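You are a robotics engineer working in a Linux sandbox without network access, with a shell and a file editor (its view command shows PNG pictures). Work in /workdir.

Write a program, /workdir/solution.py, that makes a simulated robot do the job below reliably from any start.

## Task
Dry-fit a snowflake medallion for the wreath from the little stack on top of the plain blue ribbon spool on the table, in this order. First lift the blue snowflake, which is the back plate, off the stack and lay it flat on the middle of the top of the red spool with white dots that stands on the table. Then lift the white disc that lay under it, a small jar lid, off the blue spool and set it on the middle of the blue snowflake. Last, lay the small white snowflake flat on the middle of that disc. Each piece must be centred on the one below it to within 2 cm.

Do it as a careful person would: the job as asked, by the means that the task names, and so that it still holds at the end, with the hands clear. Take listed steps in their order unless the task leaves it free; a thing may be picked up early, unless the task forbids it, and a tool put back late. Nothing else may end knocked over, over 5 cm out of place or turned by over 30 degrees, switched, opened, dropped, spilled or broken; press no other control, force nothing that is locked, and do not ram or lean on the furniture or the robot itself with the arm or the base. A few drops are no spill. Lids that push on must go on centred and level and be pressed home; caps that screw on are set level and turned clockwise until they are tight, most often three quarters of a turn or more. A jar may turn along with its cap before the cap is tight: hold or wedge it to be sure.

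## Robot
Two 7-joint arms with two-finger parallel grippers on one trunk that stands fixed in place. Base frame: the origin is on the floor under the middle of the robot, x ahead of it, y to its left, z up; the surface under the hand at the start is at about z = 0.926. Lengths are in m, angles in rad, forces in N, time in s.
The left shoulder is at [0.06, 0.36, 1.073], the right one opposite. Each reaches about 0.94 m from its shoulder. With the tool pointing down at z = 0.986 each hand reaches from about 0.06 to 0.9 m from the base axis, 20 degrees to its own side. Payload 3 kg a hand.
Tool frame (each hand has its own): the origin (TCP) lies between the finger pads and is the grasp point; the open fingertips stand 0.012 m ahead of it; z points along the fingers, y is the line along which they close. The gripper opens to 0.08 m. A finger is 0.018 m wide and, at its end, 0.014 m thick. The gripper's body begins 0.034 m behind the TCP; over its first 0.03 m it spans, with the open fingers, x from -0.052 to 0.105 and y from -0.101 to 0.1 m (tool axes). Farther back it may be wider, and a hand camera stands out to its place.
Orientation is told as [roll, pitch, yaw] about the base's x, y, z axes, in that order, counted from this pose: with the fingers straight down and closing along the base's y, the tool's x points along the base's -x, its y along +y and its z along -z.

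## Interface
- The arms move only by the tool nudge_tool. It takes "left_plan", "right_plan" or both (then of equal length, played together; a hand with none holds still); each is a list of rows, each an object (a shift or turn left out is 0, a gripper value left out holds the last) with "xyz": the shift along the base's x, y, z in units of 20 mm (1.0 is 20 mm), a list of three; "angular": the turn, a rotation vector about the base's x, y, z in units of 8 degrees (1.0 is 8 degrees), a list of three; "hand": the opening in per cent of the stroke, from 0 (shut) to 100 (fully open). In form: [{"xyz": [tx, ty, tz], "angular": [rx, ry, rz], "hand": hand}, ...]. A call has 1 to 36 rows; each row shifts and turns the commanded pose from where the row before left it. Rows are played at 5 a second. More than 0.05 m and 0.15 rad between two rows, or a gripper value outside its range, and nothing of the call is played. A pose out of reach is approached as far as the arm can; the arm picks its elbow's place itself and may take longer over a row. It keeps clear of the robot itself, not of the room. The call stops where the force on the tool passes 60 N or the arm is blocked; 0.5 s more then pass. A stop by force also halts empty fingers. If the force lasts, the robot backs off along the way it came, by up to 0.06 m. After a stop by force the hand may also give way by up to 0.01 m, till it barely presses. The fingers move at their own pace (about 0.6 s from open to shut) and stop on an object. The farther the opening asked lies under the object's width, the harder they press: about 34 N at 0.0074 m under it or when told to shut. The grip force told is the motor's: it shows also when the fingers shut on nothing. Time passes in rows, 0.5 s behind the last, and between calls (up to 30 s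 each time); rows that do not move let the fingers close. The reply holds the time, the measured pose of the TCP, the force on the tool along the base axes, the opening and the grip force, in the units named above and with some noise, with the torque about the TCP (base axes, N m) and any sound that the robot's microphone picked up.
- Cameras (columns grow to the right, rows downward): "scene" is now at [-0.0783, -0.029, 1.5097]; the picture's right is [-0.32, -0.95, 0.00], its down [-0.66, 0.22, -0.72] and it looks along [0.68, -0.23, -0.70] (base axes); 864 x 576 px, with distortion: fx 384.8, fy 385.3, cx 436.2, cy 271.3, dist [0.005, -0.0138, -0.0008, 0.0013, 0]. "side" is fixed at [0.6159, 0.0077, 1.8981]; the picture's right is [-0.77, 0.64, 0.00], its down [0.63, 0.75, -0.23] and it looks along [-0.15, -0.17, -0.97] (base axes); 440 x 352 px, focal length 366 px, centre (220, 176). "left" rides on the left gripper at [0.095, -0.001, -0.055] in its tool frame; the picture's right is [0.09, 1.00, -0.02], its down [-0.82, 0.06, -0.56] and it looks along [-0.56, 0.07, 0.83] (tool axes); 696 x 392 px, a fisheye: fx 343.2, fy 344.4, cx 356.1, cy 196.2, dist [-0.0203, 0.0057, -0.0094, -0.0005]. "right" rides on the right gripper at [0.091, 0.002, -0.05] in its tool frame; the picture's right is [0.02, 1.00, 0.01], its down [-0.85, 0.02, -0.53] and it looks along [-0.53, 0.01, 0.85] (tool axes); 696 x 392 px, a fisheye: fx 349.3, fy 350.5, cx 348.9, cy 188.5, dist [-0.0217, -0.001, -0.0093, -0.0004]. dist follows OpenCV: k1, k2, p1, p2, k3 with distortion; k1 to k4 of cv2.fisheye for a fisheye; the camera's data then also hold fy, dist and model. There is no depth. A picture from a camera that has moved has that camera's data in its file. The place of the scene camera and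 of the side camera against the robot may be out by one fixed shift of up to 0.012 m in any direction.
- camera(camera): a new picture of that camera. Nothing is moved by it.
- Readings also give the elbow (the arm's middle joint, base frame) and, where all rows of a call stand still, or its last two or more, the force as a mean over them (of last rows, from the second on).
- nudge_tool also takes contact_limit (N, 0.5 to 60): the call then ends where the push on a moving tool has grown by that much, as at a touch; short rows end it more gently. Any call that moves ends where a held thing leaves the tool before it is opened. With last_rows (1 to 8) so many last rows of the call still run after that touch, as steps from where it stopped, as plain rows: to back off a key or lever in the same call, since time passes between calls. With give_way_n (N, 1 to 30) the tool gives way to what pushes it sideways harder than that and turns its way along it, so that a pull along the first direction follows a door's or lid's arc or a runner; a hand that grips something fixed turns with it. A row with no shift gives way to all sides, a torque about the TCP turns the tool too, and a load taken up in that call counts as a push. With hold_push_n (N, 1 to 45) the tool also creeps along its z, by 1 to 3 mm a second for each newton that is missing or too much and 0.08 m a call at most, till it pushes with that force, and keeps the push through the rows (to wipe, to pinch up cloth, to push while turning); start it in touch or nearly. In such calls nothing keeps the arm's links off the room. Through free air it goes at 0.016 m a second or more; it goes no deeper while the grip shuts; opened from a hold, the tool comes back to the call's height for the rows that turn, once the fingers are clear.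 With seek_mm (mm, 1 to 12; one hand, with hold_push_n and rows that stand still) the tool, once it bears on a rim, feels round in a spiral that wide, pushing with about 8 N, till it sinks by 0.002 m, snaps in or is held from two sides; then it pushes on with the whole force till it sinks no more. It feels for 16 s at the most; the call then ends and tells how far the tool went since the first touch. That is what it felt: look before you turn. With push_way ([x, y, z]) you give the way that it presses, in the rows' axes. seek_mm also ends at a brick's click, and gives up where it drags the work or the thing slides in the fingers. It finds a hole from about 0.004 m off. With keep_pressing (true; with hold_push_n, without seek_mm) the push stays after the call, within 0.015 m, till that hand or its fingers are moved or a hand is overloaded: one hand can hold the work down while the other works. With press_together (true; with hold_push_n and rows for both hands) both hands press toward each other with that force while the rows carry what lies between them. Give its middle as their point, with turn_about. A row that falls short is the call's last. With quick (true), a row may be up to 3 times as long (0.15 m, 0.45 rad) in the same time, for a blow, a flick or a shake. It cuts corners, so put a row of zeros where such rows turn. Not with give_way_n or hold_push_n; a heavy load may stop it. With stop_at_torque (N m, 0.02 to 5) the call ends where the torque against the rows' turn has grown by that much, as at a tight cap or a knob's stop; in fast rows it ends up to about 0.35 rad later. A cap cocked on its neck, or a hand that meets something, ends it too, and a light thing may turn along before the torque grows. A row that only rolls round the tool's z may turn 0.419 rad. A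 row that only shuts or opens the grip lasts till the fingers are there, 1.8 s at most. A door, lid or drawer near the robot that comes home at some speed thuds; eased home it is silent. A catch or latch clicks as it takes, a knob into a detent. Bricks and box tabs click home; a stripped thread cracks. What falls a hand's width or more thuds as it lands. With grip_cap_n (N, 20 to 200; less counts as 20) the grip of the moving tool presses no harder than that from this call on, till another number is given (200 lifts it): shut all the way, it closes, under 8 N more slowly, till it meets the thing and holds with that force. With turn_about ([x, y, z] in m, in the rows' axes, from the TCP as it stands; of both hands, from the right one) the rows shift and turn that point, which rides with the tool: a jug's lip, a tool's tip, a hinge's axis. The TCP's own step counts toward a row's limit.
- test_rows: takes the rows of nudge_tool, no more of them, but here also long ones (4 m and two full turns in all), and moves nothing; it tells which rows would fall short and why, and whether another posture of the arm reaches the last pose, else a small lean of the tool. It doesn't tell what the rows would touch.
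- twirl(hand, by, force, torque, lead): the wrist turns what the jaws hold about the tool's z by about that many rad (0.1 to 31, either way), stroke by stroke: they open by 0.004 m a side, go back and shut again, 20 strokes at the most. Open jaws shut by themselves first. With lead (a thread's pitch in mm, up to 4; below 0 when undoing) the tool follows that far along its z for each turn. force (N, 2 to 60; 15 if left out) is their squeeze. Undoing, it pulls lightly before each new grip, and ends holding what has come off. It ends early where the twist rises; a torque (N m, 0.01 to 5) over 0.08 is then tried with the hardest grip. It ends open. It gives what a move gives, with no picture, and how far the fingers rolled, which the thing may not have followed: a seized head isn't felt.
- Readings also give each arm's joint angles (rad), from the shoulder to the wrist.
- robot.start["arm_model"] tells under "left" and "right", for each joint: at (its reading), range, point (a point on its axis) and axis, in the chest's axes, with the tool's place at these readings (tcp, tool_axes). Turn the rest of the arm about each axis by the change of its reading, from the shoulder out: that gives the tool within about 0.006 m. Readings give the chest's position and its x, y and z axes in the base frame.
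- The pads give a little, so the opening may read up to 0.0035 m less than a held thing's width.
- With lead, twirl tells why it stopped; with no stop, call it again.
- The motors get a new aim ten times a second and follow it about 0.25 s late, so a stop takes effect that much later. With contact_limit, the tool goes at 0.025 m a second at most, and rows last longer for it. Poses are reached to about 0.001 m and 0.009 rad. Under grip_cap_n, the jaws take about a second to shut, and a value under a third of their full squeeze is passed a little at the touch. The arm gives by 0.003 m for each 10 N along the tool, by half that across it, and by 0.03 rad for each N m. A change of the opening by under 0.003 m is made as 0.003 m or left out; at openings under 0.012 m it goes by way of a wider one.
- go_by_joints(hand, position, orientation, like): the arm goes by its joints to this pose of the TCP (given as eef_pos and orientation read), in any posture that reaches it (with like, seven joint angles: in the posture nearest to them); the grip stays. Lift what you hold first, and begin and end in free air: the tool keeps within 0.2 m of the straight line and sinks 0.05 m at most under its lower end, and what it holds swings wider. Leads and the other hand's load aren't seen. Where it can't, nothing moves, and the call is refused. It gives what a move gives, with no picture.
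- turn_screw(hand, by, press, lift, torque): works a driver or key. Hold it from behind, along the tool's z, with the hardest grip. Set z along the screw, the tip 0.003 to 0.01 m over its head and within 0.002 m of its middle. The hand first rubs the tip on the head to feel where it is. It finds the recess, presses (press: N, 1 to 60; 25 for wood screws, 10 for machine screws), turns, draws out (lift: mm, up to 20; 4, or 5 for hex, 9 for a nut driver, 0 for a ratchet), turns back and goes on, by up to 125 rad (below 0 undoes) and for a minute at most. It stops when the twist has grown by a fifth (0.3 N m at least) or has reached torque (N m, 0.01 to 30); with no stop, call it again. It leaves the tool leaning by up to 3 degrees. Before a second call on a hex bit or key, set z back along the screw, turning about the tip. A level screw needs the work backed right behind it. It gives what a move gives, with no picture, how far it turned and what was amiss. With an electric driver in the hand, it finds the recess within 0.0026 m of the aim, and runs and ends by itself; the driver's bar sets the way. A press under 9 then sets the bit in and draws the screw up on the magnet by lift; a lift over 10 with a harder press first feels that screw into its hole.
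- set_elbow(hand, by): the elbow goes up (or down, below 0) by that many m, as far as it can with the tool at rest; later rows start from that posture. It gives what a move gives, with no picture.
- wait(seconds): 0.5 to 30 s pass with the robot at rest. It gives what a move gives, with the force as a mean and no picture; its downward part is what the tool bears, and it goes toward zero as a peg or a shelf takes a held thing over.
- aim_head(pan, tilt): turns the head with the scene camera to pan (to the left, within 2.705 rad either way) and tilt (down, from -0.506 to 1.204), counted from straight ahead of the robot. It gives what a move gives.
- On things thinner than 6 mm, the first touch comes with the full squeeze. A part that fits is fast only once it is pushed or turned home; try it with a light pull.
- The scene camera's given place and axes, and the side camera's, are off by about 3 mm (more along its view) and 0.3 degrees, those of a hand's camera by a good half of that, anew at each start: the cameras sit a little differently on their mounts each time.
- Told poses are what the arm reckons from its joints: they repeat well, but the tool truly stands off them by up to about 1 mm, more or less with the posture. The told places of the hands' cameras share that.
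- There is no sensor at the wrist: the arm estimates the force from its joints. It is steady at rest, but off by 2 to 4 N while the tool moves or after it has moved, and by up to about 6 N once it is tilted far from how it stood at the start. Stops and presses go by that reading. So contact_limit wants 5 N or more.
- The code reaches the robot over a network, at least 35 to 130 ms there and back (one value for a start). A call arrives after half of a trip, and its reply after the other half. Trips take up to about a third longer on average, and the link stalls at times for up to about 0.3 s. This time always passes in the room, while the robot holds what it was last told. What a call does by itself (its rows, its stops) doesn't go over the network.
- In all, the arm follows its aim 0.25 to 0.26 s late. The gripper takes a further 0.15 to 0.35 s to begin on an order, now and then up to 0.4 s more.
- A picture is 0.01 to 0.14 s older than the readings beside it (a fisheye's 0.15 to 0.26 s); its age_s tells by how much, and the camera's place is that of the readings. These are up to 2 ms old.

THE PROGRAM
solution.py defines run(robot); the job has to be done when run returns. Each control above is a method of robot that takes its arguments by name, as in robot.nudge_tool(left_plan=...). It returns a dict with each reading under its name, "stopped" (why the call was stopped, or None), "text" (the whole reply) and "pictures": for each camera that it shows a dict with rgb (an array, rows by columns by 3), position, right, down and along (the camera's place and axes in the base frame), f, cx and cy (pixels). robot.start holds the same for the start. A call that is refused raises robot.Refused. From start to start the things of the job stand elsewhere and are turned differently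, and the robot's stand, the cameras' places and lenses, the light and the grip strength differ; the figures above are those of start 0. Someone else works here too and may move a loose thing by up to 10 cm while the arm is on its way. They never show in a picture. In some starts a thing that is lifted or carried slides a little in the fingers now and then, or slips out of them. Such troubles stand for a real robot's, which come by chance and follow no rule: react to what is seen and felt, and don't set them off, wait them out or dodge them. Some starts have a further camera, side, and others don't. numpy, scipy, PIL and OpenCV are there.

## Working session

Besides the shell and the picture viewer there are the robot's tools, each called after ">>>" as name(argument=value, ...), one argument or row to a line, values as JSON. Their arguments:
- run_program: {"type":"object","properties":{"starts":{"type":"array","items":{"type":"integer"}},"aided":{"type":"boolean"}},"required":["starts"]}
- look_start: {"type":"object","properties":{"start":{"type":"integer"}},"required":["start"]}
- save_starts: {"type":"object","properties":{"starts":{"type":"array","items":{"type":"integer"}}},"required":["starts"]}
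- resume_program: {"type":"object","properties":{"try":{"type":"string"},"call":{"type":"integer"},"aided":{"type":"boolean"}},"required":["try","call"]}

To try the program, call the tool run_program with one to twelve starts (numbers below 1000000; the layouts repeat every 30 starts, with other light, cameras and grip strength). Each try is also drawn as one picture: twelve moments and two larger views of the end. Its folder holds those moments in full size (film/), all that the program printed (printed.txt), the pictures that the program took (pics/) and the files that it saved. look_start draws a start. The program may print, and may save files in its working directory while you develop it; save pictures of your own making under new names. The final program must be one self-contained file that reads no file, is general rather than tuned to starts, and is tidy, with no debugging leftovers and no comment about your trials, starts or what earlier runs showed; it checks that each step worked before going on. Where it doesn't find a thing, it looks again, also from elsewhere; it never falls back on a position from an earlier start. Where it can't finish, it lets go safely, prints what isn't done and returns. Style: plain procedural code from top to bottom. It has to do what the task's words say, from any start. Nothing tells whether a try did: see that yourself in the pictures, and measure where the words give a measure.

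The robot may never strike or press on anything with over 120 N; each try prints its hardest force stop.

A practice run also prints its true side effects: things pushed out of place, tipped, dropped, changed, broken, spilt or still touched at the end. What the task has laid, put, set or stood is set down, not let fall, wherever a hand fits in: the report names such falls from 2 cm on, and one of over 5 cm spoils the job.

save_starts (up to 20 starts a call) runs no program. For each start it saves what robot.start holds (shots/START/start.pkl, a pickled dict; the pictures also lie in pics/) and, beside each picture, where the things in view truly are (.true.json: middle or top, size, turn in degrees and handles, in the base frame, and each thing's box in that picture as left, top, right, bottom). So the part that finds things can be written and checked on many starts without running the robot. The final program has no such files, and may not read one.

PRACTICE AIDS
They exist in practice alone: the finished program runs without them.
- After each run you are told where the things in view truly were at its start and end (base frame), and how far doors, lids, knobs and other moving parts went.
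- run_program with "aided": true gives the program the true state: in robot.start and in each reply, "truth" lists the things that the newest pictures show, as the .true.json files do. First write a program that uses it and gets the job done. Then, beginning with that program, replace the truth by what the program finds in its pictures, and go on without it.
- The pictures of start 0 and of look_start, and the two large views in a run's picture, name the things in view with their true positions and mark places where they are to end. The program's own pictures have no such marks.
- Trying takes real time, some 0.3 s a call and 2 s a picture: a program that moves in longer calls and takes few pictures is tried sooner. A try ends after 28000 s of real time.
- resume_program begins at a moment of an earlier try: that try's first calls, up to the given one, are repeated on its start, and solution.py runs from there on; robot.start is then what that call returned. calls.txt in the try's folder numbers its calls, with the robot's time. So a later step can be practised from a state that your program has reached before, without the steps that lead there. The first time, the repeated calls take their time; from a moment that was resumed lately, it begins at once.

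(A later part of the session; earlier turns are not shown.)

```bash
cd /workdir && cat p2_motion.py
```

```text
# ---------------------------------------------------------------- reach and clearance

def tool_axes(poses):
    """The tool's x, y and z axes as rows."""
    c, s, cl, sl = np.cos(poses[..., 3]), np.sin(poses[..., 3]), np.cos(poses[..., 4]), np.sin(poses[..., 4])
    return np.stack([np.stack([-c * cl, -s * cl, sl], -1), np.stack([-s, c, 0 * c], -1),
                     np.stack([-c * sl, -s * sl, -cl], -1)], -2)


def bearing(job, hand, points):
    """The direction in which points lie from a shoulder."""
    way = points[..., :2] - job["shoulder"][hand][:2]
    return np.arctan2(way[..., 1], way[..., 0])


def posture(job, hand, poses):
    """Wrist, forearm direction and inner side of the arm with its elbow up, and its strain.

    The strain is zero in an easy posture and over one in a posture that is out of bounds.
    """
    shoulder, axes = job["shoulder"][hand], tool_axes(poses)
    fingers = axes[:, 2]
    knuckle = poses[:, :3] - HAND_LENGTH * fingers
    forearm = knuckle - shoulder
    for _ in range(3):
        outward = unit(forearm - fingers * (forearm * fingers).sum(-1, keepdims=True))
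        wrist = knuckle - WRIST_OFFSET * outward
        span = np.linalg.norm(wrist - shoulder, axis=-1, keepdims=True)
        line = (wrist - shoulder) / span
        above = unit(UP - line * line[:, 2:])
        foot = np.clip((span ** 2 + UPPER_ARM ** 2 - FOREARM ** 2) / (2 * span), -UPPER_ARM, UPPER_ARM)
        dip = np.arctan2(np.sqrt(UPPER_ARM ** 2 - foot ** 2), span - foot) + FOREARM_CRANK
        forearm = line * np.cos(dip) - above * np.sin(dip)
    rough = poses[:, 3] - bearing(job, hand, poses)
    twist = np.arctan2(-(outward * axes[:, 1]).sum(-1), -(outward * axes[:, 0]).sum(-1))
    twist = SIDE[hand] * (rough + wrap(twist - rough))
    bend = np.arccos((forearm * fingers).sum(-1))
    low, high = job["twist range"][hand]
    strain = np.max([(span[:, 0] - 0.66) / 0.042, (0.28 - span[:, 0]) / 0.055, (0.7 - bend) / 0.4,
                     (bend - 2.4) / 0.4, (twist - high + 0.55) / 0.4, (low + 0.55 - twist) / 0.4, 0 * bend], 0)
    return wrist, forearm, SIDE[hand] * np.cross(line, above), strain


def room(job, points):
    """Distance from points to the nearest thing on the height map."""
    cells = (points - [*AREA_LOW, job["table"]]) / CELL - 0.5
    return ndimage.map_coordinates(job["room"], np.moveaxis(cells, -1, 0), order=1, mode="nearest")


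def clearance(job, hand, poses):
    """For each pose: the gap to the height map, the gap to the table and the stacks, and the strain."""
    wrist, forearm, inner, strain = posture(job, hand, poses)
    balls = np.vstack([HAND_BALLS, LOAD_BALLS]) if job["held"] else HAND_BALLS
    centres = np.concatenate([poses[:, None, :3] + balls[:, :3] @ tool_axes(poses),
                              wrist[:, None] - ARM_BALLS[:, :1] * forearm[:, None]
                              + ARM_BALLS[:, 1:2] * inner[:, None]], 1)
    radii = np.concatenate([balls[:, 3], ARM_BALLS[:, 2]])
    work = centres[..., 2] - job["table"] - 0.01
    for spool in spools_of(job):
        beside = np.maximum(apart(centres, spool["at"]) - spool["radius"], 0)
        over = np.maximum(centres[..., 2] - spool["at"][2] - STACK_HEIGHT, 0)
        work = np.minimum(work, np.hypot(beside, over))
    return (room(job, centres) - radii).min(1), (work - radii).min(1), strain


def discomfort(gap, strain):
    """What a pose costs for being near an obstacle or near the arm's bounds."""
    cost = 4 * np.clip(1 - gap / 0.06, 0, None) ** 2 + 0.5 * strain ** 2
    return np.where((gap < 0.003) | (strain > 1), np.inf, cost)


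def lowest(job, hand, poses, margin):
    """The TCP height at which each pose, let down, meets the table or a spool widened by margin."""
    camera = job["mount"][hand][0] + np.vstack([grid((-0.012, 0.0), (-0.014, 0, 0.014), (0.002,)),
                                                grid((0.016,), (-0.014, 0, 0.014), (-0.007,))])
    points = np.vstack([UNDERSIDE, camera]) @ tool_axes(poses)
    ground = np.full(points.shape[:2], job["table"])
    for spool in spools_of(job):
        ground[apart(points + poses[:, None, :3], spool["at"]) < spool["radius"] + margin] = spool["at"][2]
    return (ground - points[..., 2]).max(1)


def spools_of(job):
    return [job["things"][name] for name in SPOOLS if name in job["things"]]


# ---------------------------------------------------------------- moving

def pose_of(job, hand):
    at = np.array(job["now"][hand + "_eef_pos"])
    _, lean, yaw = job["now"][hand + "_orientation"]
    rough = bearing(job, hand, at) + SIDE[hand] * job["now"][hand + "_joint angles"][6]
    return np.array([*at, rough + wrap(yaw - rough), lean])


def at_height(poses, z):
    poses = np.array(poses, float)
    poses[..., 2] = z
    return poses


def steps(start, goal, pace):
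    """How many rows it takes from one pose to another."""
    change = goal - start
    return int(np.ceil(max(np.linalg.norm(change[:3]) / pace, np.linalg.norm(change[3:]) / 0.12, 1e-6)))


def between(waypoints, pace):
    """Poses along the waypoints, pace apart at most, without the first."""
    return np.vstack([np.linspace(a, b, steps(a, b, pace) + 1)[1:] for a, b in zip(waypoints, waypoints[1:])])


def follow(job, paths, **options):
    """Play the hands' lists of poses and let the arms settle. Tells whether they got to the end."""
    rows = {}
    for hand, poses in paths.items():
        now = job["now"][hand + "_orientation"]
        rolls = np.linspace(now[0], 0, len(poses) + 1)[1:]
        turns = Rotation.from_euler("xyz", np.vstack([now, np.c_[rolls, poses[:, 4], poses[:, 3]]]))
        shifts = np.diff(np.vstack([job["now"][hand + "_eef_pos"], poses[:, :3]]), axis=0) / 0.02
        turns = (turns[1:] * turns[:-1].inv()).as_rotvec(degrees=True) / 8
        rows[hand] = [{"xyz": s.tolist(), "angular": t.tolist()} for s, t in zip(shifts, turns)] + [{}, {}]
    for first in range(0, len(rows[hand]), 36):
        plans = {hand + "_plan": plan[first:first + 36] for hand, plan in rows.items()}
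        job["now"] = job["robot"].nudge_tool(**plans, **options)
        if job["now"]["stopped"]:
            return False
    return True


def route(job, hand, start, goal):
    """The shortest of many ways to the goal that keeps clear and in reach."""
    ways = [[start, goal]]
    floor = max(start[2], goal[2])
    for z, pull_start, pull_goal in grid(np.arange(floor, max(floor, job["table"] + 0.4) + 0.01, 0.04),
                                         (0, 0.06, 0.15), (0, 0.06, 0.15)):
        raised = at_height([start, goal], z)
        raised[:, :2] += unit(job["shoulder"][hand][:2] - raised[:, :2]) * [[pull_start], [pull_goal]]
        ways.append([start, *raised, goal])
    random = np.random.default_rng(0)
    for _ in range(400):
        detour = np.linspace(start, goal, 4)[1:3] + random.normal(size=(2, 5)) * [0.09, 0.09, 0.07, 0.5, 0.15]
        ways.append([start, *detour, goal])
    ends = clearance(job, hand, np.array([start, goal]))
    wanted_gap, wanted_work = min(0.04, ends[0].min() - 0.003), min(0.012, ends[1].min() - 0.002)
    strain_limit = max(1.05, ends[2].max() + 0.02)
    best, best_gap = None, min(0.003, wanted_gap)
    for way in sorted(ways, key=lambda way: len(between(way, 0.01)) + 12 * (len(way) > 2)):
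        gap, work, strain = clearance(job, hand, between(way, 0.01))
        if work.min() >= wanted_work and strain.max() <= strain_limit and gap.min() > best_gap:
            best, best_gap = way, gap.min()
            if best_gap >= wanted_gap:
                break
    if best is None:
        raise Stuck("no clear way for the %s hand" % hand)
    return best


def check_load(job, hand):
    """Raise if the piece in the hand is gone; it is then looked for under the hand."""
    name = job["held"]
    if name and job["now"][hand + "_opening"] < 0.02:
        job["held"] = None
        job["things"][name]["at"] = np.array([*pose_of(job, hand)[:2], job["table"]])
        raise Stuck("the %s slipped out of the fingers" % name)


def travel(job, hand, goal):
    """Go to a pose in free air, after the other hand has made room."""
    if job["hand"] not in (None, hand):
        park(job)
    job["hand"] = hand
    for _ in range(3):
        way = route(job, hand, pose_of(job, hand), goal)
        arrived = follow(job, {hand: between(way, 0.02 if job["held"] else 0.03)})
        check_load(job, hand)
        if not arrived:
            raise Stuck("the %s hand was stopped on its way: %s" % (hand, job["now"]["stopped"]))
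        miss = np.abs(pose_of(job, hand) - goal)
        if miss[:3].max() < 0.005 and miss[3:].max() < 0.04:
            return
    raise Stuck("the %s hand falls short of its goal" % hand)


def parking(job, hand):
    return np.array([0.45, SIDE[hand] * 0.53, job["high"], 0.0, 0.0])


def park(job):
    if job["hand"]:
        travel(job, job["hand"], parking(job, job["hand"]))
        job["hand"] = None


def slide(job, hand, goal, pace=0.01):
    """Go in a straight line."""
    return follow(job, {hand: between([pose_of(job, hand), goal], pace)})


def lower(job, hand, goal, early):
    """Go down to the goal or to a touch, and tell whether there was one.

    A stop above the height early is tried again with more force, as the force reading wanders.
    """
    for limit in (6, 8, 10):
        start = pose_of(job, hand)
        slow = at_height(goal, np.clip(early + 0.004, goal[2], max(start[2], goal[2])))
        poses = np.vstack([between([start, at_height(goal, start[2]), slow], 0.005), between([slow, goal], 0.0015)])
        touched = not follow(job, {hand: poses}, contact_limit=limit)
        check_load(job, hand)
        z = pose_of(job, hand)[2]
        if not touched or z < early or (limit > 6 and z > start[2] - 0.001):
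            break
    return touched


def set_opening(job, hand, width):
    rows = [{"hand": float(np.clip(100 * width / STROKE, 0, 100))}, {}, {}, {}]
    job["now"] = job["robot"].nudge_tool(**{hand + "_plan": rows})
    return job["now"][hand + "_opening"]
```

```bash
cd /workdir && cat p3_job.py dbg.py
```

```text
# ---------------------------------------------------------------- looking

def picture(job, hand):
    view = dict(job["robot"].camera(camera=hand)["pictures"][hand])
    pose = pose_of(job, hand)
    view["free"] = free_pixels(view, pose[:3], tool_axes(pose), job["now"][hand + "_opening"])
    view["white"] = job["white"].get(hand)
    return view


def without_load(job, hand, view):
    """The picture with the piece in the fingers masked out."""
    if not job["held"]:
        return view
    pose = pose_of(job, hand)
    ring = 0.04 * outline("lid")[0][::15]
    ring = np.vstack([np.c_[ring.real, ring.imag, np.full(len(ring), z)] for z in (0.0, 0.016)])
    corners = project(view, pose[:3] + ring @ tool_axes(pose)).astype(np.int32)
    return view | {"free": cv2.fillConvexPoly(view["free"].copy(), cv2.convexHull(corners), 0)}


def survey(job):
    """Sweep both cameras over the table; find its level, the spools and what stands in the way."""
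    if "room" in job:
        park(job)
    views = {hand: [] for hand in SIDE}
    for stop in range(-1, 9):
        starts = {hand: pose_of(job, hand) for hand in SIDE}
        if stop < 0:
            goals = {hand: np.array([min(p[0], 0.55), p[1], job["high"], p[3], p[4]]) for hand, p in starts.items()}
        else:
            goals = {hand: np.array([0.5, side * 0.29 + 0.06 * (stop - 4), job["high"], side * 1.3, 0.45])
                     for hand, side in SIDE.items()}
        count = max(steps(starts[hand], goals[hand], 0.03) for hand in SIDE)
        if not follow(job, {hand: np.linspace(starts[hand], goals[hand], count + 1)[1:] for hand in SIDE}):
            raise Stuck("the hands were stopped over the table: %s" % job["now"]["stopped"])
        for hand in SIDE if stop >= 0 else ():
            views[hand].append(picture(job, hand))
    job["hand"] = "right"
    for hand in SIDE:
        pixels = np.vstack([view["rgb"][view["free"] > 0][::20] for view in views[hand]]) + 4.0
        darkest = pixels.min(1)
        job["white"][hand] = np.median(pixels[darkest >= np.percentile(darkest, 85)], 0)
        for view in views[hand]:
            view["white"] = job["white"][hand]
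    clouds = [stereo_points(a, b) for hand in SIDE for a, b in zip(views[hand], views[hand][1:])]
    job["table"], job["sweep"], job["views"] = table_level(clouds), views, []
    everything = views["left"] + views["right"]
    rims = search(everything, "spool", (0.3, -0.5), (0.92, 0.45), job["table"] + np.arange(0.052, 0.09, 0.006),
                  np.arange(*RADII["spool"], 0.002), 0.0025, count=4)
    for name in SPOOLS:
        for rim in rims:
            if rim["score"] > 0.4 and looks_like(everything, rim, name, ()):
                job["things"][name] = rim
                break
    heights = height_map(clouds, job["table"], spools_of(job))
    solid = (heights[..., None] > (np.arange(70) + 0.5) * CELL) & (heights[..., None] > 0.03)
    solid[-1, 0, 0] = True
    job["room"] = (ndimage.distance_transform_edt(~solid) - 0.5) * CELL


def viewpoints(job, hand, aim, distance, shunned):
    """Two poses whose cameras see the aim from different directions, and what they cost."""
    place, axes = job["mount"][hand]
    now = pose_of(job, hand)
    ways = np.vstack([[0, 0], grid((0.22, 0.44, 0.66), np.arange(12) * np.pi / 6)])
    yaws = bearing(job, hand, aim) + SIDE[hand] * np.arange(-3.4, 1.9, 0.4)
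    index, distances, yaw, lean = grid(range(len(ways)), (distance, 1.25 * distance), yaws,
                                       (-0.2, 0, 0.2, 0.4, 0.6)).T
    slant, turn = ways[index.astype(int)].T
    ways = np.stack([np.sin(slant) * np.cos(turn), np.sin(slant) * np.sin(turn), np.cos(slant)], -1)
    eyes = aim + ways * distances[:, None]
    poses = np.c_[eyes, yaw, lean]
    poses[:, :3] -= place @ tool_axes(poses)
    right, down, _ = np.einsum("nij,nj->in", axes @ tool_axes(poses), -ways)
    framed = (np.abs(right) < 0.4) & (down > -0.24) & (down < 0.06)
    cost = (1.5 * slant ** 2 + right ** 2 + 2 * (distances / distance - 1))[framed]
    poses, eyes, ways = poses[framed], eyes[framed], ways[framed]
    gap, work, strain = clearance(job, hand, poses)
    cost += discomfort(gap - 0.01, strain) + np.where(work < 0.015, np.inf, 0)
    ring = aim + 0.03 * np.array([(np.cos(a), np.sin(a), 0) for a in np.arange(8) * np.pi / 4])
    cost += 4 * behind_spools(eyes[:, None], ring[None], spools_of(job)).mean(1)
    sight = aim + (eyes - aim)[:, None] * np.linspace(0.3, 1, 8)[:, None]
    cost += 3 * (room(job, sight).min(1) < 0.025)
    for eye in shunned:
        cost += 0.6 * (np.linalg.norm(eyes - eye, axis=1) < 0.05)
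    first = np.argmin(cost + 0.1 * np.abs(poses[:, 3] - now[3]))
    further = cost + 0.3 * np.abs(poses[:, 3] - poses[first, 3]) + np.where(ways @ ways[first] > np.cos(0.4), np.inf, 0)
    second = np.argmin(further)
    return cost[first] + further[second], hand, poses[[first, second]]


def look(job, aim, distance, shunned=()):
    """Take two pictures of a place, and note it if they show a spool somewhere new."""
    hands = [job["hand"]] if job["held"] else SIDE
    for shorter in (1, 0.75):
        cost, hand, poses = min((viewpoints(job, hand, aim, shorter * distance, shunned) for hand in hands),
                                key=lambda option: option[0] + 0.8 * (option[1] != job["hand"]))
        if np.isfinite(cost):
            break
    else:
        return []
    views = []
    for pose in poses:
        travel(job, hand, pose)
        views.append(without_load(job, hand, picture(job, hand)))
    for name in SPOOLS:
        if name in job["things"]:
            spool = job["things"][name]
            rim = search(views, "spool", spool["at"] - 0.13, spool["at"] + 0.13, [spool["at"][2]],
                         [spool["radius"]], 0.002)[0]
            if rim["score"] > 0.5 and apart(rim["at"], spool["at"]) > 0.008 and looks_like(views, rim, name, ()):
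                spool["at"] = rim["at"]
    job["views"], job["aim"] = (views if distance == NEAR else []), aim
    return views


def radii_of(job, name):
    if name in job["radius"]:
        return [job["radius"][name]]
    low, high = RADII[SHAPE[name]]
    return np.linspace(low, high, 7)


def levels_of(job, name):
    """The heights at which a thing's top may lie."""
    if name in SPOOLS:
        return job["table"] + np.arange(0.05, 0.092, 0.005)
    tops = [spool["at"][2] for spool in spools_of(job)]
    return np.concatenate([job["table"] + np.arange(-0.003, 0.023, 0.005), np.mean(tops) + np.arange(0.002, 0.028, 0.005)])


def detect(job, views, name, aim, reach):
    """The named thing as two pictures show it within reach of the aim, or None."""
    if not views:
        return None
    shape, spools = SHAPE[name], spools_of(job)
    known = job["things"].get(name)

    def plausible(thing):
        # Straight from above, a spool doesn't show its colour.
        unmoved = shape == "spool" and known and apart(thing["at"], known["at"]) < 0.015
        return unmoved or looks_like(views, thing, name, spools)

    found = search(views, shape, aim - reach, aim + reach, levels_of(job, name), radii_of(job, name),
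                   0.002 if shape == "spool" else 0.0012, spools, count=2)
    found = [thing for thing in found if thing["score"] > 0.5 * GOOD_FIT[shape] and plausible(thing)]
    fits = []
    for thing in found[:3]:
        thing = refine(views, thing, spools, "xyzrw")
        tilted = refine(views, thing, spools, "xyzrwab") if shape != "spool" else thing
        if np.linalg.norm(tilted["slope"]) > 0.12 and tilted["score"] > thing["score"] + 0.03:
            thing = tilted
        radii = radii_of(job, name)
        if (thing["score"] > GOOD_FIT[shape] and 0.93 * min(radii) < thing["radius"] < 1.07 * max(radii)
                and plausible(thing)):
            fits.append(thing)
    return max(fits, key=lambda thing: thing["score"] + 0.2 * thing["shown_by"], default=None)


def sweep_hints(job, name):
    """Places at which the pictures of the last sweep may show the thing, the likeliest first."""
    if name in SPOOLS:
        return [job["things"][name]["at"]] if name in job["things"] else []
    spools, shape = spools_of(job), SHAPE[name]
    top = THICKNESS[shape] * np.mean(RADII[shape])
    radii = radii_of(job, name)[::2]
    found = []
    for views in job["sweep"].values():
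        middle = np.mean([view["position"][1] for view in views])
        places = search(views, shape, (0.25, max(-0.5, middle - 0.4)), (0.88, min(0.45, middle + 0.4)),
                        job["table"] + top + np.array([-0.003, 0.006]), radii, 0.0018, spools, count=6)
        for spool in spools:
            places += search(views, shape, spool["at"] - 0.04, spool["at"] + 0.04,
                             spool["at"][2] + top + np.array([0, 0.012]), radii, 0.0018, spools)
        for thing in places:
            nearest = sorted(views, key=lambda view: apart(view["position"], thing["at"]))[:3]
            if looks_like(nearest, thing, name, spools):
                found.append(thing)
    hints = []
    for thing in sorted(found, key=lambda thing: -thing["score"]):
        if all(apart(thing["at"], hint) > 0.05 for hint in hints):
            hints.append(thing["at"])
    return hints[:3]


def places_to_look(job, name):
    """Where to look for a thing and from how far: where it was, around there, and all over the table."""
    if name in job["things"]:
        last = job["things"][name]["at"]
        yield from [(last, NEAR), (last, FAR)]
    else:
        last = np.array([0.6, 0.0, job["table"]])
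        if name == "blue snowflake" and "blue spool" in job["things"]:
            last = job["things"]["blue spool"]["at"]
            yield last, NEAR
        yield from ((hint, NEAR) for hint in sweep_hints(job, name))
    yield last, NEAR
    for shift in ((0, -0.11), (0, 0.11), (-0.11, 0), (0.11, 0)):
        yield np.array([*(last[:2] + shift), job["table"]]), FAR
    if not job["held"]:
        survey(job)
        yield from ((hint, NEAR) for hint in sweep_hints(job, name))


def locate(job, name):
    """Find a thing and measure it from close by."""
    shunned = []
    for aim, distance in places_to_look(job, name):
        for _ in range(3):
            fresh = job["views"] and not shunned and np.linalg.norm(job["aim"] - aim) < 0.03
            views = job["views"] if fresh else look(job, aim, distance, shunned)
            shunned += [view["position"] for view in views]
            thing = detect(job, views, name, aim, 0.6 * distance)
            if thing is None:
                break
            if distance == NEAR and thing["shown_by"] == 2 and apart(thing["at"], aim) < 0.035:
                job["things"][name] = thing
                job["radius"].setdefault(name, thing["radius"])
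                return thing
            aim, distance = thing["at"], NEAR
    raise Stuck("the %s is nowhere to be seen" % name)


def shift_seen(job, view, thing, reach):
    """How far one picture shows a thing off its place: None if the place is hidden, inf if it's not there."""
    spools = spools_of(job)
    here = refine([view], thing, spools, "xyw")
    if not here["shown_by"]:
        return None
    nearby = search([view], thing["shape"], thing["at"] - reach, thing["at"] + reach, [thing["at"][2]],
                    [thing["radius"]], 0.001, spools)[0]
    nearby = refine([view], thing | {"at": nearby["at"], "yaw": nearby["yaw"]}, spools, "xyw")
    best = nearby if nearby["score"] > here["score"] + 0.12 else here
    return best["at"] - thing["at"] if best["score"] > 0.6 * GOOD_FIT[thing["shape"]] else np.full(3, np.inf)


# ---------------------------------------------------------------- picking and placing

def thickness(thing):
    return THICKNESS[thing["shape"]] * thing["radius"]


def seat(job, name):
    """The middle of the face on which a piece is to lie."""
    below = [job["things"][other] for other in PIECES[:PIECES.index(name)]]
    spool = job["things"]["red spool"]
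    off_centre = below[-1]["off centre"] if below else np.zeros(2)
    return spool["at"] + [*off_centre, sum(map(thickness, below))]


def hovering(job, poses):
    """The poses raised until the fingers, and what they hold, are clear of the stacks."""
    z = poses[..., 2] + 0.035
    for spool in spools_of(job):
        over = spool["at"][2] + STACK_HEIGHT + 0.034
        z = np.where(apart(poses, spool["at"]) < spool["radius"] + 0.13, np.maximum(z, over), z)
    return at_height(poses, z)


def column_cost(job, hand, poses):
    """The discomfort of coming straight down to each pose."""
    low, high = clearance(job, hand, poses), clearance(job, hand, hovering(job, poses))
    return discomfort(np.minimum(low[0], high[0]), np.maximum(low[2], high[2]))


def grasp_options(job, hand, piece):
    """Poses in which the hand can grip the piece by its edge, and their costs."""
    flake = piece["shape"] == "flake"
    ahead = bearing(job, hand, piece["at"])
    yaws = ahead + wrap(piece["yaw"] - ahead, np.pi / 3) + SIDE[hand] * np.radians(np.arange(-240, 150, 5))
    yaw, lean, aside = grid(yaws, LEANS, (-0.005, -0.0025, 0, 0.0025, 0.005)).T
    poses = np.c_[np.zeros((len(yaw), 3)), yaw, lean]
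    axes = tool_axes(poses)
    level_x = -np.stack([np.cos(yaw), np.sin(yaw), 0 * yaw], -1)
    corner = 0.008 * np.abs(np.sin(lean - level_x[:, :2] @ piece["slope"]))
    depth = thickness(piece) + (0.003 + corner if flake else -0.003 - corner)
    along = TIP - (depth - thickness(piece) / 2) / np.cos(lean)
    poses[:, :3] = piece["at"] - UP * thickness(piece) / 2 + level_x * aside[:, None] - axes[:, 2] * along[:, None]
    cost = column_cost(job, hand, poses) + 2.5 * lean ** 2 + 60 * np.abs(aside) + 0.03 * np.abs(yaw - ahead)
    cost += 20 * (axes[:, 1, :2] @ piece["slope"]) ** 2 + 0.3 * (lean < -0.15)
    if flake:
        cost += 12 * wrap(yaw - piece["yaw"], np.pi / 3) ** 2
    for margin, weight in ((-0.001, 700), (0.002, 120), (0.006, 40)):
        bite = depth - np.maximum(lowest(job, hand, poses, margin) + 0.0007 - poses[:, 2], 0) - corner * flake
        cost += weight * np.clip((0.005 if flake else 0.007) - bite, 0, 0.008) * (1 if flake else 0.5)
        if margin < 0:
            cost += 10 * (bite < 0.001)
    for failed in job["failed grasps"]:
        cost += 0.7 * ((apart(poses, failed) < 0.01) & (np.abs(poses[:, 3:] - failed[3:]).max(1) < 0.3))
    return poses, cost


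def release_option(job, hand, name, grasp, piece):
    """The best pose for setting a piece, gripped in that way, level on its seat, and its cost."""
    in_hand = tool_axes(grasp) @ (piece["at"] - grasp[:3])
    level_lean = grasp[4] + piece["slope"] @ [np.cos(grasp[3]), np.sin(grasp[3])]
    top = seat(job, name) + UP * thickness(piece)
    turn, tilt = grid(np.radians(np.arange(-330, 331, 10)), (-0.3, -0.2, -0.1, 0, 0.1, 0.2, 0.3)).T
    poses = np.c_[np.zeros((len(turn), 3)), grasp[3] + turn, level_lean + tilt]
    poses[:, :3] = top - in_hand @ tool_axes(poses)
    drop = np.maximum(lowest(job, hand, poses, 0.004) - poses[:, 2], 0)
    cost = column_cost(job, hand, poses) + 0.08 * np.abs(turn) + 12 * np.abs(tilt) + 40 * drop + 5 * (drop > 0.012)
    return poses[np.argmin(cost)], cost.min()


def plan_grasp(job, name):
    """The hand and the grasp that serve best both for lifting the piece and for setting it down."""
    piece, plans = job["things"][name], []
    for hand in SIDE:
        poses, cost = grasp_options(job, hand, piece)
        for lean in LEANS:
            best = np.argmin(np.where(poses[:, 4] == lean, cost, np.inf))
            total = cost[best] + release_option(job, hand, name, poses[best], piece)[1] + 0.2 * (hand != job["hand"])
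            plans.append((total, hand, poses[best]))
    total, hand, grasp = min(plans, key=lambda plan: plan[0])
    if not np.isfinite(total):
        raise Stuck("no hand can take the %s to the red spool" % name)
    return hand, grasp


def pick(job, name):
    """Grip a piece and lift it clear. Returns the hand and the pose in which it gripped."""
    piece = job["things"][name]
    hand, grasp = plan_grasp(job, name)
    hover = hovering(job, grasp)
    travel(job, hand, hover)
    job["views"] = []
    moved = shift_seen(job, picture(job, hand), piece, 0.02)
    if moved is not None and np.linalg.norm(moved) > 0.007 and apart(piece["at"], job["doubted"]) > 0.004:
        job["doubted"] = piece["at"]
        raise Stuck("the %s is no longer where it was measured" % name)

    ground = lowest(job, hand, grasp[None], -0.001)[0]
    goal = at_height(grasp, min(grasp[2], ground - 0.005)) if ground > grasp[2] else grasp
    early = max(ground, grasp[2]) + 0.005
    if lower(job, hand, goal, early):
        slide(job, hand, at_height(grasp, pose_of(job, hand)[2] + 0.0009))
    width = set_opening(job, hand, 0) if pose_of(job, hand)[2] < early + 0.002 else 0.0
    gripped = pose_of(job, hand)
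    least = 1.4 if piece["shape"] == "flake" else 1.7
    if not least * piece["radius"] < width < 2 * piece["radius"] + 0.005:
        job["failed grasps"].append(grasp)
        raise Stuck("the fingers didn't close on the %s" % name)
    job["held"] = name
    slide(job, hand, hover)
    check_load(job, hand)
    return hand, gripped


def place(job, name, hand, gripped):
    """Carry the piece over its seat, check both in a picture, set it down by touch and let go."""
    piece = job["things"][name]
    for _ in range(3):
        release, cost = release_option(job, hand, name, gripped, piece)
        if not np.isfinite(cost):
            raise Stuck("the red spool is out of the %s hand's reach" % hand)
        hover = hovering(job, release)
        travel(job, hand, hover)
        view = picture(job, hand)
        before = job["things"]["red spool"]["at"]
        moved = shift_seen(job, without_load(job, hand, view), job["things"]["red spool"], 0.02)
        if moved is not None and np.linalg.norm(moved) < 0.007:
            break
        job["views"] = []
        if apart(locate(job, "red spool")["at"], before) < 0.004:
            travel(job, hand, hover)
            view = picture(job, hand)
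            break

    now = pose_of(job, hand)
    in_hand = tool_axes(gripped) @ (piece["at"] - gripped[:3])
    carried = piece | {"at": now[:3] + in_hand @ tool_axes(now), "yaw": piece["yaw"] + now[3] - gripped[3],
                       "slope": np.zeros(2)}
    slid = shift_seen(job, view, carried, 0.014)
    if slid is not None and 0.003 < np.linalg.norm(slid) < 0.02:
        release[:3] -= slid

    rest = max(release[2], lowest(job, hand, release[None], 0.0)[0])
    if lower(job, hand, at_height(release, rest - 0.009), rest + 0.005):
        slide(job, hand, at_height(release, pose_of(job, hand)[2] + 0.0009))
    else:
        raise Stuck("there is nothing under the %s where its seat should be" % name)
    let_go(job, hand)
    piece["at"] = seat(job, name) + UP * thickness(piece)


def let_go(job, hand):
    """Open the fingers and lift them clear."""
    job["held"], job["views"] = None, []
    set_opening(job, hand, max(job["now"][hand + "_opening"] + 0.018, 0.06))
    pose = pose_of(job, hand)
    if clearance(job, hand, pose[None])[1][0] < 0.008:
        slide(job, hand, hovering(job, pose))
    set_opening(job, hand, STROKE)


def put_aside(job):
    """Set the held piece down on a free part of the table."""
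    hand, name = job["hand"], job["held"]
    now = pose_of(job, hand)
    slide(job, hand, hovering(job, at_height(now, now[2] - 0.03)))
    x, y, turn = grid(np.arange(0.42, 0.7, 0.02), np.arange(-0.2, 0.21, 0.02), (-1, -0.5, 0, 0.5, 1)).T
    poses = np.c_[x, y, np.full(len(x), job["table"] + TIP), now[3] + turn, np.full(len(x), now[4])]
    cost = column_cost(job, hand, poses) + apart(poses, now) + 2 * np.abs(y) + 0.1 * np.abs(turn)
    for other, thing in job["things"].items():
        cost += 5 * (other != name) * (apart(poses, thing["at"]) < thing["radius"] + 0.12)
    spot = poses[np.argmin(cost)]
    travel(job, hand, hovering(job, spot))
    lower(job, hand, at_height(spot, spot[2] - 0.012), spot[2] + 0.012)
    job["things"][name]["at"] = np.array([*spot[:2], job["table"]])
    let_go(job, hand)


def recover(job):
    """After a failed step: leave the hand open, empty and in free air."""
    try:
        if job["held"]:
            put_aside(job)
    except Stuck as trouble:
        print("While setting it aside:", trouble)
        if job["held"]:
            pose = pose_of(job, job["hand"])
            follow(job, {job["hand"]: between([pose, at_height(pose, job["table"])], 0.004)}, contact_limit=8)
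            job["things"][job["held"]]["at"] = pose_of(job, job["hand"])[:3]
    if job["hand"]:
        let_go(job, job["hand"])


# ---------------------------------------------------------------- the job

def lies_on_seat(job, name, tolerance):
    piece, goal = job["things"][name], seat(job, name)
    return (apart(piece["at"], goal) < tolerance and abs(piece["at"][2] - thickness(piece) - goal[2]) < 0.007
            and np.linalg.norm(piece["slope"]) < 0.2)


def stack(job, name):
    """Bring one piece to its seat, and again if it isn't seen to lie there. Tells whether it does."""
    placings = 0
    for _ in range(8):
        try:
            piece = locate(job, name)
            if name == "blue snowflake":
                job["things"].setdefault("lid", piece | {"at": piece["at"] - UP * thickness(piece)})
            for spool in SPOOLS:
                if spool not in job["radius"] or (spool == "red spool" and placings):
                    locate(job, spool)
            if lies_on_seat(job, name, 0.008 if placings < 3 else 0.016):
                piece["off centre"] = (piece["at"] - job["things"]["red spool"]["at"])[:2]
                return True
            hand, gripped = pick(job, name)
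            place(job, name, hand, gripped)
            placings += 1
        except Stuck as trouble:
            print("Trying again:", trouble)
            recover(job)
    return False


def begin(robot):
    """What the program knows at the start."""
    now = robot.start
    job = {"robot": robot, "now": now, "hand": None, "held": None, "things": {}, "radius": {}, "white": {},
           "shoulder": {}, "twist range": {}, "mount": {}, "failed grasps": [], "doubted": np.zeros(3),
           "high": min(1.38, np.mean([now[hand + "_eef_pos"][2] for hand in SIDE]) + 0.16)}
    for hand in SIDE:
        arm, camera = now["arm_model"][hand], now["pictures"][hand]
        job["shoulder"][hand] = np.add(now["chest position"], arm["point"][1])
        job["twist range"][hand] = arm["range"][6]
        axes = Rotation.from_euler("xyz", now[hand + "_orientation"]).as_matrix() * [-1, 1, -1]
        job["mount"][hand] = ((camera["position"] - np.array(now[hand + "_eef_pos"])) @ axes,
                              np.array([camera["right"], camera["down"], camera["along"]]) @ axes)
    return job


def run(robot):
    job = begin(robot)
    waiting = list(PIECES)
    try:
        survey(job)
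        for name in SPOOLS:
            locate(job, name)
        while waiting and stack(job, waiting[0]):
            waiting.pop(0)
        park(job)
    except (Stuck, robot.Refused) as trouble:
        print("Stopped:", trouble)
        recover(job)
    print("Not done: " + ", ".join(waiting) + " not in place." if waiting else "The medallion is stacked.")


# ---- debug wrappers (not part of the final program)
import pickle as _pk, time as _tm
_N={"red spool":"spare dotted ribbon spool","blue spool":"spare plain ribbon spool","blue snowflake":"blue snowflake ornament","lid":"white jar lid","white snowflake":"white snowflake ornament"}
_T={}; _LOG=[]; _F=open('log.txt','w')
def _p(*a): print(*a,file=_F,flush=True)
def _r(x,n=3): return np.round(np.asarray(x,float),n).tolist()
def _wrap(name,after):
    f=globals()[name]
    def g(*a,**k):
        try: r=f(*a,**k)
        except Stuck as e:
            _p('  !!',name,e); raise
        after(r,*a,**k); return r
    globals()[name]=g
class _Spy:
    def __init__(s,r): s._r=r; s.start=r.start; s.Refused=r.Refused; s.note(r.start)
    def note(s,x):
        for t in x.get('truth') or []: _T[t['name']]=t
        return x
    def __getattr__(s,n):
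        def f(**k):
            x=s.note(getattr(s._r,n)(**k))
            for l in x['text'].split('\n'):
                if 'sound' in l or 'heard' in l or 'thud' in l: _p('  SOUND',x.get('time_s'),l)
            if x.get('stopped') and 'as much as was asked' not in x['stopped']: _p('  STOP',x.get('time_s'),x['stopped'])
            return x
        return f
def _err(name,t):
    T=_T.get(_N[name])
    if not T or t is None: return ''
    return 'ERR',_r((t['at']-[*T['centre'][:2],T['centre'][2]+T['size'][2]/2])*1000,1),_r(t['radius']*1000-T['size'][0]*500,1),'tilt',T['tilt']
def _det(r,job,views,name,aim,reach):
    _LOG.append(('detect',name,views,aim,reach,_pk.loads(_pk.dumps({k:job[k] for k in('things','radius','table')})),dict(_T)))
    _p(job['now']['time_s'],'detect#%d'%(len(_LOG)-1),name,job['hand'],'aim',_r(aim),None if r is None else (_r(r['at'],4),'r',_r(r['radius'],4),'sc',_r(r['score'],2),r['shown_by'],'slope',_r(r['slope'],2)),*_err(name,r))
_wrap('detect',_det)
def _sh(r,job,view,thing,reach):
    _LOG.append(('shift',dict(thing),view,reach,_pk.loads(_pk.dumps({k:job[k] for k in('things','radius','table')})),dict(_T)))
    _p('   shift#%d'%(len(_LOG)-1),thing['shape'],'held' if job['held'] else '',None if r is None else _r(r*1000,1))
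_wrap('shift_seen',_sh)
def _sv(r,job):
    _LOG.append(('survey',job['sweep'],job['table'],dict(_T)))
    _p(job['now']['time_s'],'survey table',_r(job['table'],4),[(n,_r(t['at']),_r(t['score'],2)) for n,t in job['things'].items()])
_wrap('survey',_sv)
_wrap('sweep_hints',lambda r,job,name:_p('   hints',name,_r(r)))
_wrap('plan_grasp',lambda r,job,name:_p(job['now']['time_s'],'PLAN',name,r[0],_r(r[1]),'gap/work/strain',_r(np.ravel(clearance(job,r[0],r[1][None])))))
_wrap('lower',lambda r,job,hand,goal,early:_p('   lower',r,'z',_r(pose_of(job,hand),4),'z-expected mm',_r((pose_of(job,hand)[2]-early+0.005)*1000,1),'F',job['now'][hand+'_ft_force'],'gap',_r(clearance(job,hand,goal[None])[0])))
_wrap('set_opening',lambda r,job,hand,w:_p('   grip',r,job['now'][hand+'_grip_force'],'z',_r(pose_of(job,hand)[2],4)) if w==0 else None)
def _tv(r,job,hand,goal):
    S=job['shoulder'][hand]; W=posture(job,hand,goal[None])[0][0]; d=np.linalg.norm(W-S); a=(W-S)/d; b=unit(UP-a*a[2])
    t=(d*d+UPPER_ARM**2-FOREARM**2)/(2*d); E=S+a*t+b*np.sqrt(max(0,UPPER_ARM**2-t*t)); e=np.linalg.norm(E-job['now'][hand+'_elbow'])
    if e>0.08: _p('   elbow off',_r(e),_r(goal,2),_r(job['now'][hand+'_joint angles'],2))
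_wrap('travel',_tv)
for _n in('pick','place','locate','put_aside'): _wrap(_n,lambda *a,**k:None)
_run=run
def run(robot):
    t=_tm.time()
    try: _run(_Spy(robot))
    finally:
        _p('real',round(_tm.time()-t),'cpu',round(_tm.process_time()))
        _pk.dump(_LOG,open('log.pkl','wb'))
```

```bash
cd /workdir && cat runs/010_start0/log.txt; ls runs/010_start0; cat runs/010_start0/printed.txt
```

```text
20.8 survey table 0.9287 [('red spool', [0.755, -0.116, 1.005], 0.85), ('blue spool', [0.675, 0.074, 1.005], 0.91)]
32.5 detect#1 red spool right aim [0.755, -0.116, 1.005] ([0.7562, -0.1139, 1.0009], 'r', 0.054, 'sc', 0.93, 2, 'slope', [0.0, 0.0]) ERR [-0.8, -0.9, -0.6] 0.0 tilt 0
37.0 detect#2 blue spool right aim [0.675, 0.074, 1.005] ([0.6764, 0.0746, 1.0025], 'r', 0.0535, 'sc', 0.89, 2, 'slope', [0.0, 0.0]) ERR [-0.6, -1.4, 1.0] -0.5 tilt 0
37.0 detect#3 blue snowflake right aim [0.676, 0.075, 1.003] ([0.6763, 0.0746, 1.0194], 'r', 0.0361, 'sc', 0.71, 2, 'slope', [0.0, 0.0]) ERR [-0.7, -1.4, 1.4] -0.4 tilt 0
37.0 PLAN blue snowflake right [0.676, 0.074, 1.023, 0.435, -0.1] gap/work/strain [0.209, -0.012, 0.054]
   shift#4 flake  [0.3, -0.1, 0.0]
   lower False z [0.6765, 0.0746, 1.0233, 0.438, -0.1] z-expected mm 0.1 F [0.1, -0.6, 1.0] gap [0.209]
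   grip 0.0575 33.7 z 1.0234
   shift#5 spool held [1.9, -0.4, 0.0]
   shift#6 flake held [1.3, -0.8, 0.0]
   lower True z [0.7567, -0.1141, 1.014, 0.436, -0.105] z-expected mm 0.3 F [0.7, -0.4, 1.3] gap [0.094]
73.8 detect#7 blue snowflake right aim [0.756, -0.114, 1.005] ([0.7586, -0.1124, 1.0037], 'r', 0.0364, 'sc', 0.72, 2, 'slope', [0.0, 0.0]) ERR [0.6, 0.6, -1.3] -0.1 tilt 0
73.8 detect#8 red spool right aim [0.756, -0.114, 1.001] ([0.7581, -0.1123, 0.9998], 'r', 0.0544, 'sc', 0.92, 2, 'slope', [0.0, 0.0]) ERR [1.1, 0.7, -1.7] 0.4 tilt 0
79.7 detect#9 lid right aim [0.676, 0.075, 1.015] ([0.6772, 0.0769, 1.0132], 'r', 0.0254, 'sc', 0.97, 2, 'slope', [0.0, 0.0]) ERR [0.2, 0.9, -1.3] -0.1 tilt 0
79.7 PLAN lid right [0.676, 0.076, 1.016, 0.611, -0.1] gap/work/strain [0.193, -0.012, 0.049]
   shift#10 lid  [1.2, -1.3, 0.0]
   lower False z [0.6763, 0.0759, 1.0156, 0.614, -0.103] z-expected mm -0.4 F [1.0, -1.2, 1.7] gap [0.193]
   grip 0.0496 33.9 z 1.0157
   shift#11 spool held [0.7, -1.6, 0.0]
   shift#12 lid held [3.7, 0.7, 0.0]
   lower True z [0.7538, -0.1141, 1.0198, 0.615, -0.103] z-expected mm 0.2 F [0.2, -1.6, 2.4] gap [0.097]
114.9 detect#13 lid right aim [0.759, -0.112, 1.017] ([0.7547, -0.1127, 1.0181], 'r', 0.0253, 'sc', 0.95, 2, 'slope', [0.0, 0.0]) ERR [0.7, 0.3, -0.4] -0.2 tilt 0
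114.9 detect#14 red spool right aim [0.758, -0.112, 1.0] ([0.7581, -0.1125, 1.001], 'r', 0.054, 'sc', 0.93, 2, 'slope', [0.0, 0.0]) ERR [1.1, 0.5, -0.5] 0.0 tilt 0
   hints white snowflake [[0.454, -0.316, 0.93], [0.837, 0.084, 0.93], [0.827, -0.334, 0.93]]
123.8 detect#15 white snowflake right aim [0.454, -0.316, 0.93] ([0.458, -0.3141, 0.9299], 'r', 0.0366, 'sc', 0.9, 2, 'slope', [0.0, 0.0]) ERR [-0.0, 0.9, -0.1] 0.1 tilt 0
123.8 PLAN white snowflake right [0.458, -0.314, 0.934, -0.966, 0.0] gap/work/strain [0.061, -0.017, 0.141]
   shift#16 flake  [-1.2, -1.7, 0.0]
   lower True z [0.4587, -0.3138, 0.9383, -0.964, 0.004] z-expected mm -2.4 F [0.2, -0.2, 1.3] gap [0.061]
   grip 0.0571 33.6 z 0.9389
   shift#17 spool held [-1.5, -1.9, 0.0]
   shift#18 flake held [-0.4, -1.9, 0.0]
   lower True z [0.7558, -0.1129, 1.0308, -0.963, -0.002] z-expected mm -0.8 F [-0.5, -1.2, 0.8] gap [0.101]
   elbow off 0.08 [0.76, -0.16, 1.11, -1.46, 0.6] [-0.43, 0.69, 0.84, 1.3, 0.11, 1.24, 1.68]
162.9 detect#19 white snowflake right aim [0.755, -0.113, 1.023] ([0.7527, -0.114, 1.0218], 'r', 0.0369, 'sc', 0.81, 2, 'slope', [0.0, 0.0]) ERR [-1.3, -1.0, -1.2] 0.4 tilt 0
162.9 detect#20 red spool right aim [0.758, -0.112, 1.001] ([0.7559, -0.1139, 1.0006], 'r', 0.0541, 'sc', 0.88, 2, 'slope', [0.0, 0.0]) ERR [-1.1, -0.9, -0.9] 0.1 tilt 0
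real 196 cpu 21
calls.txt
film
film.png
log.pkl
log.txt
pics
printed.txt
solution.py
The medallion is stacked.
```

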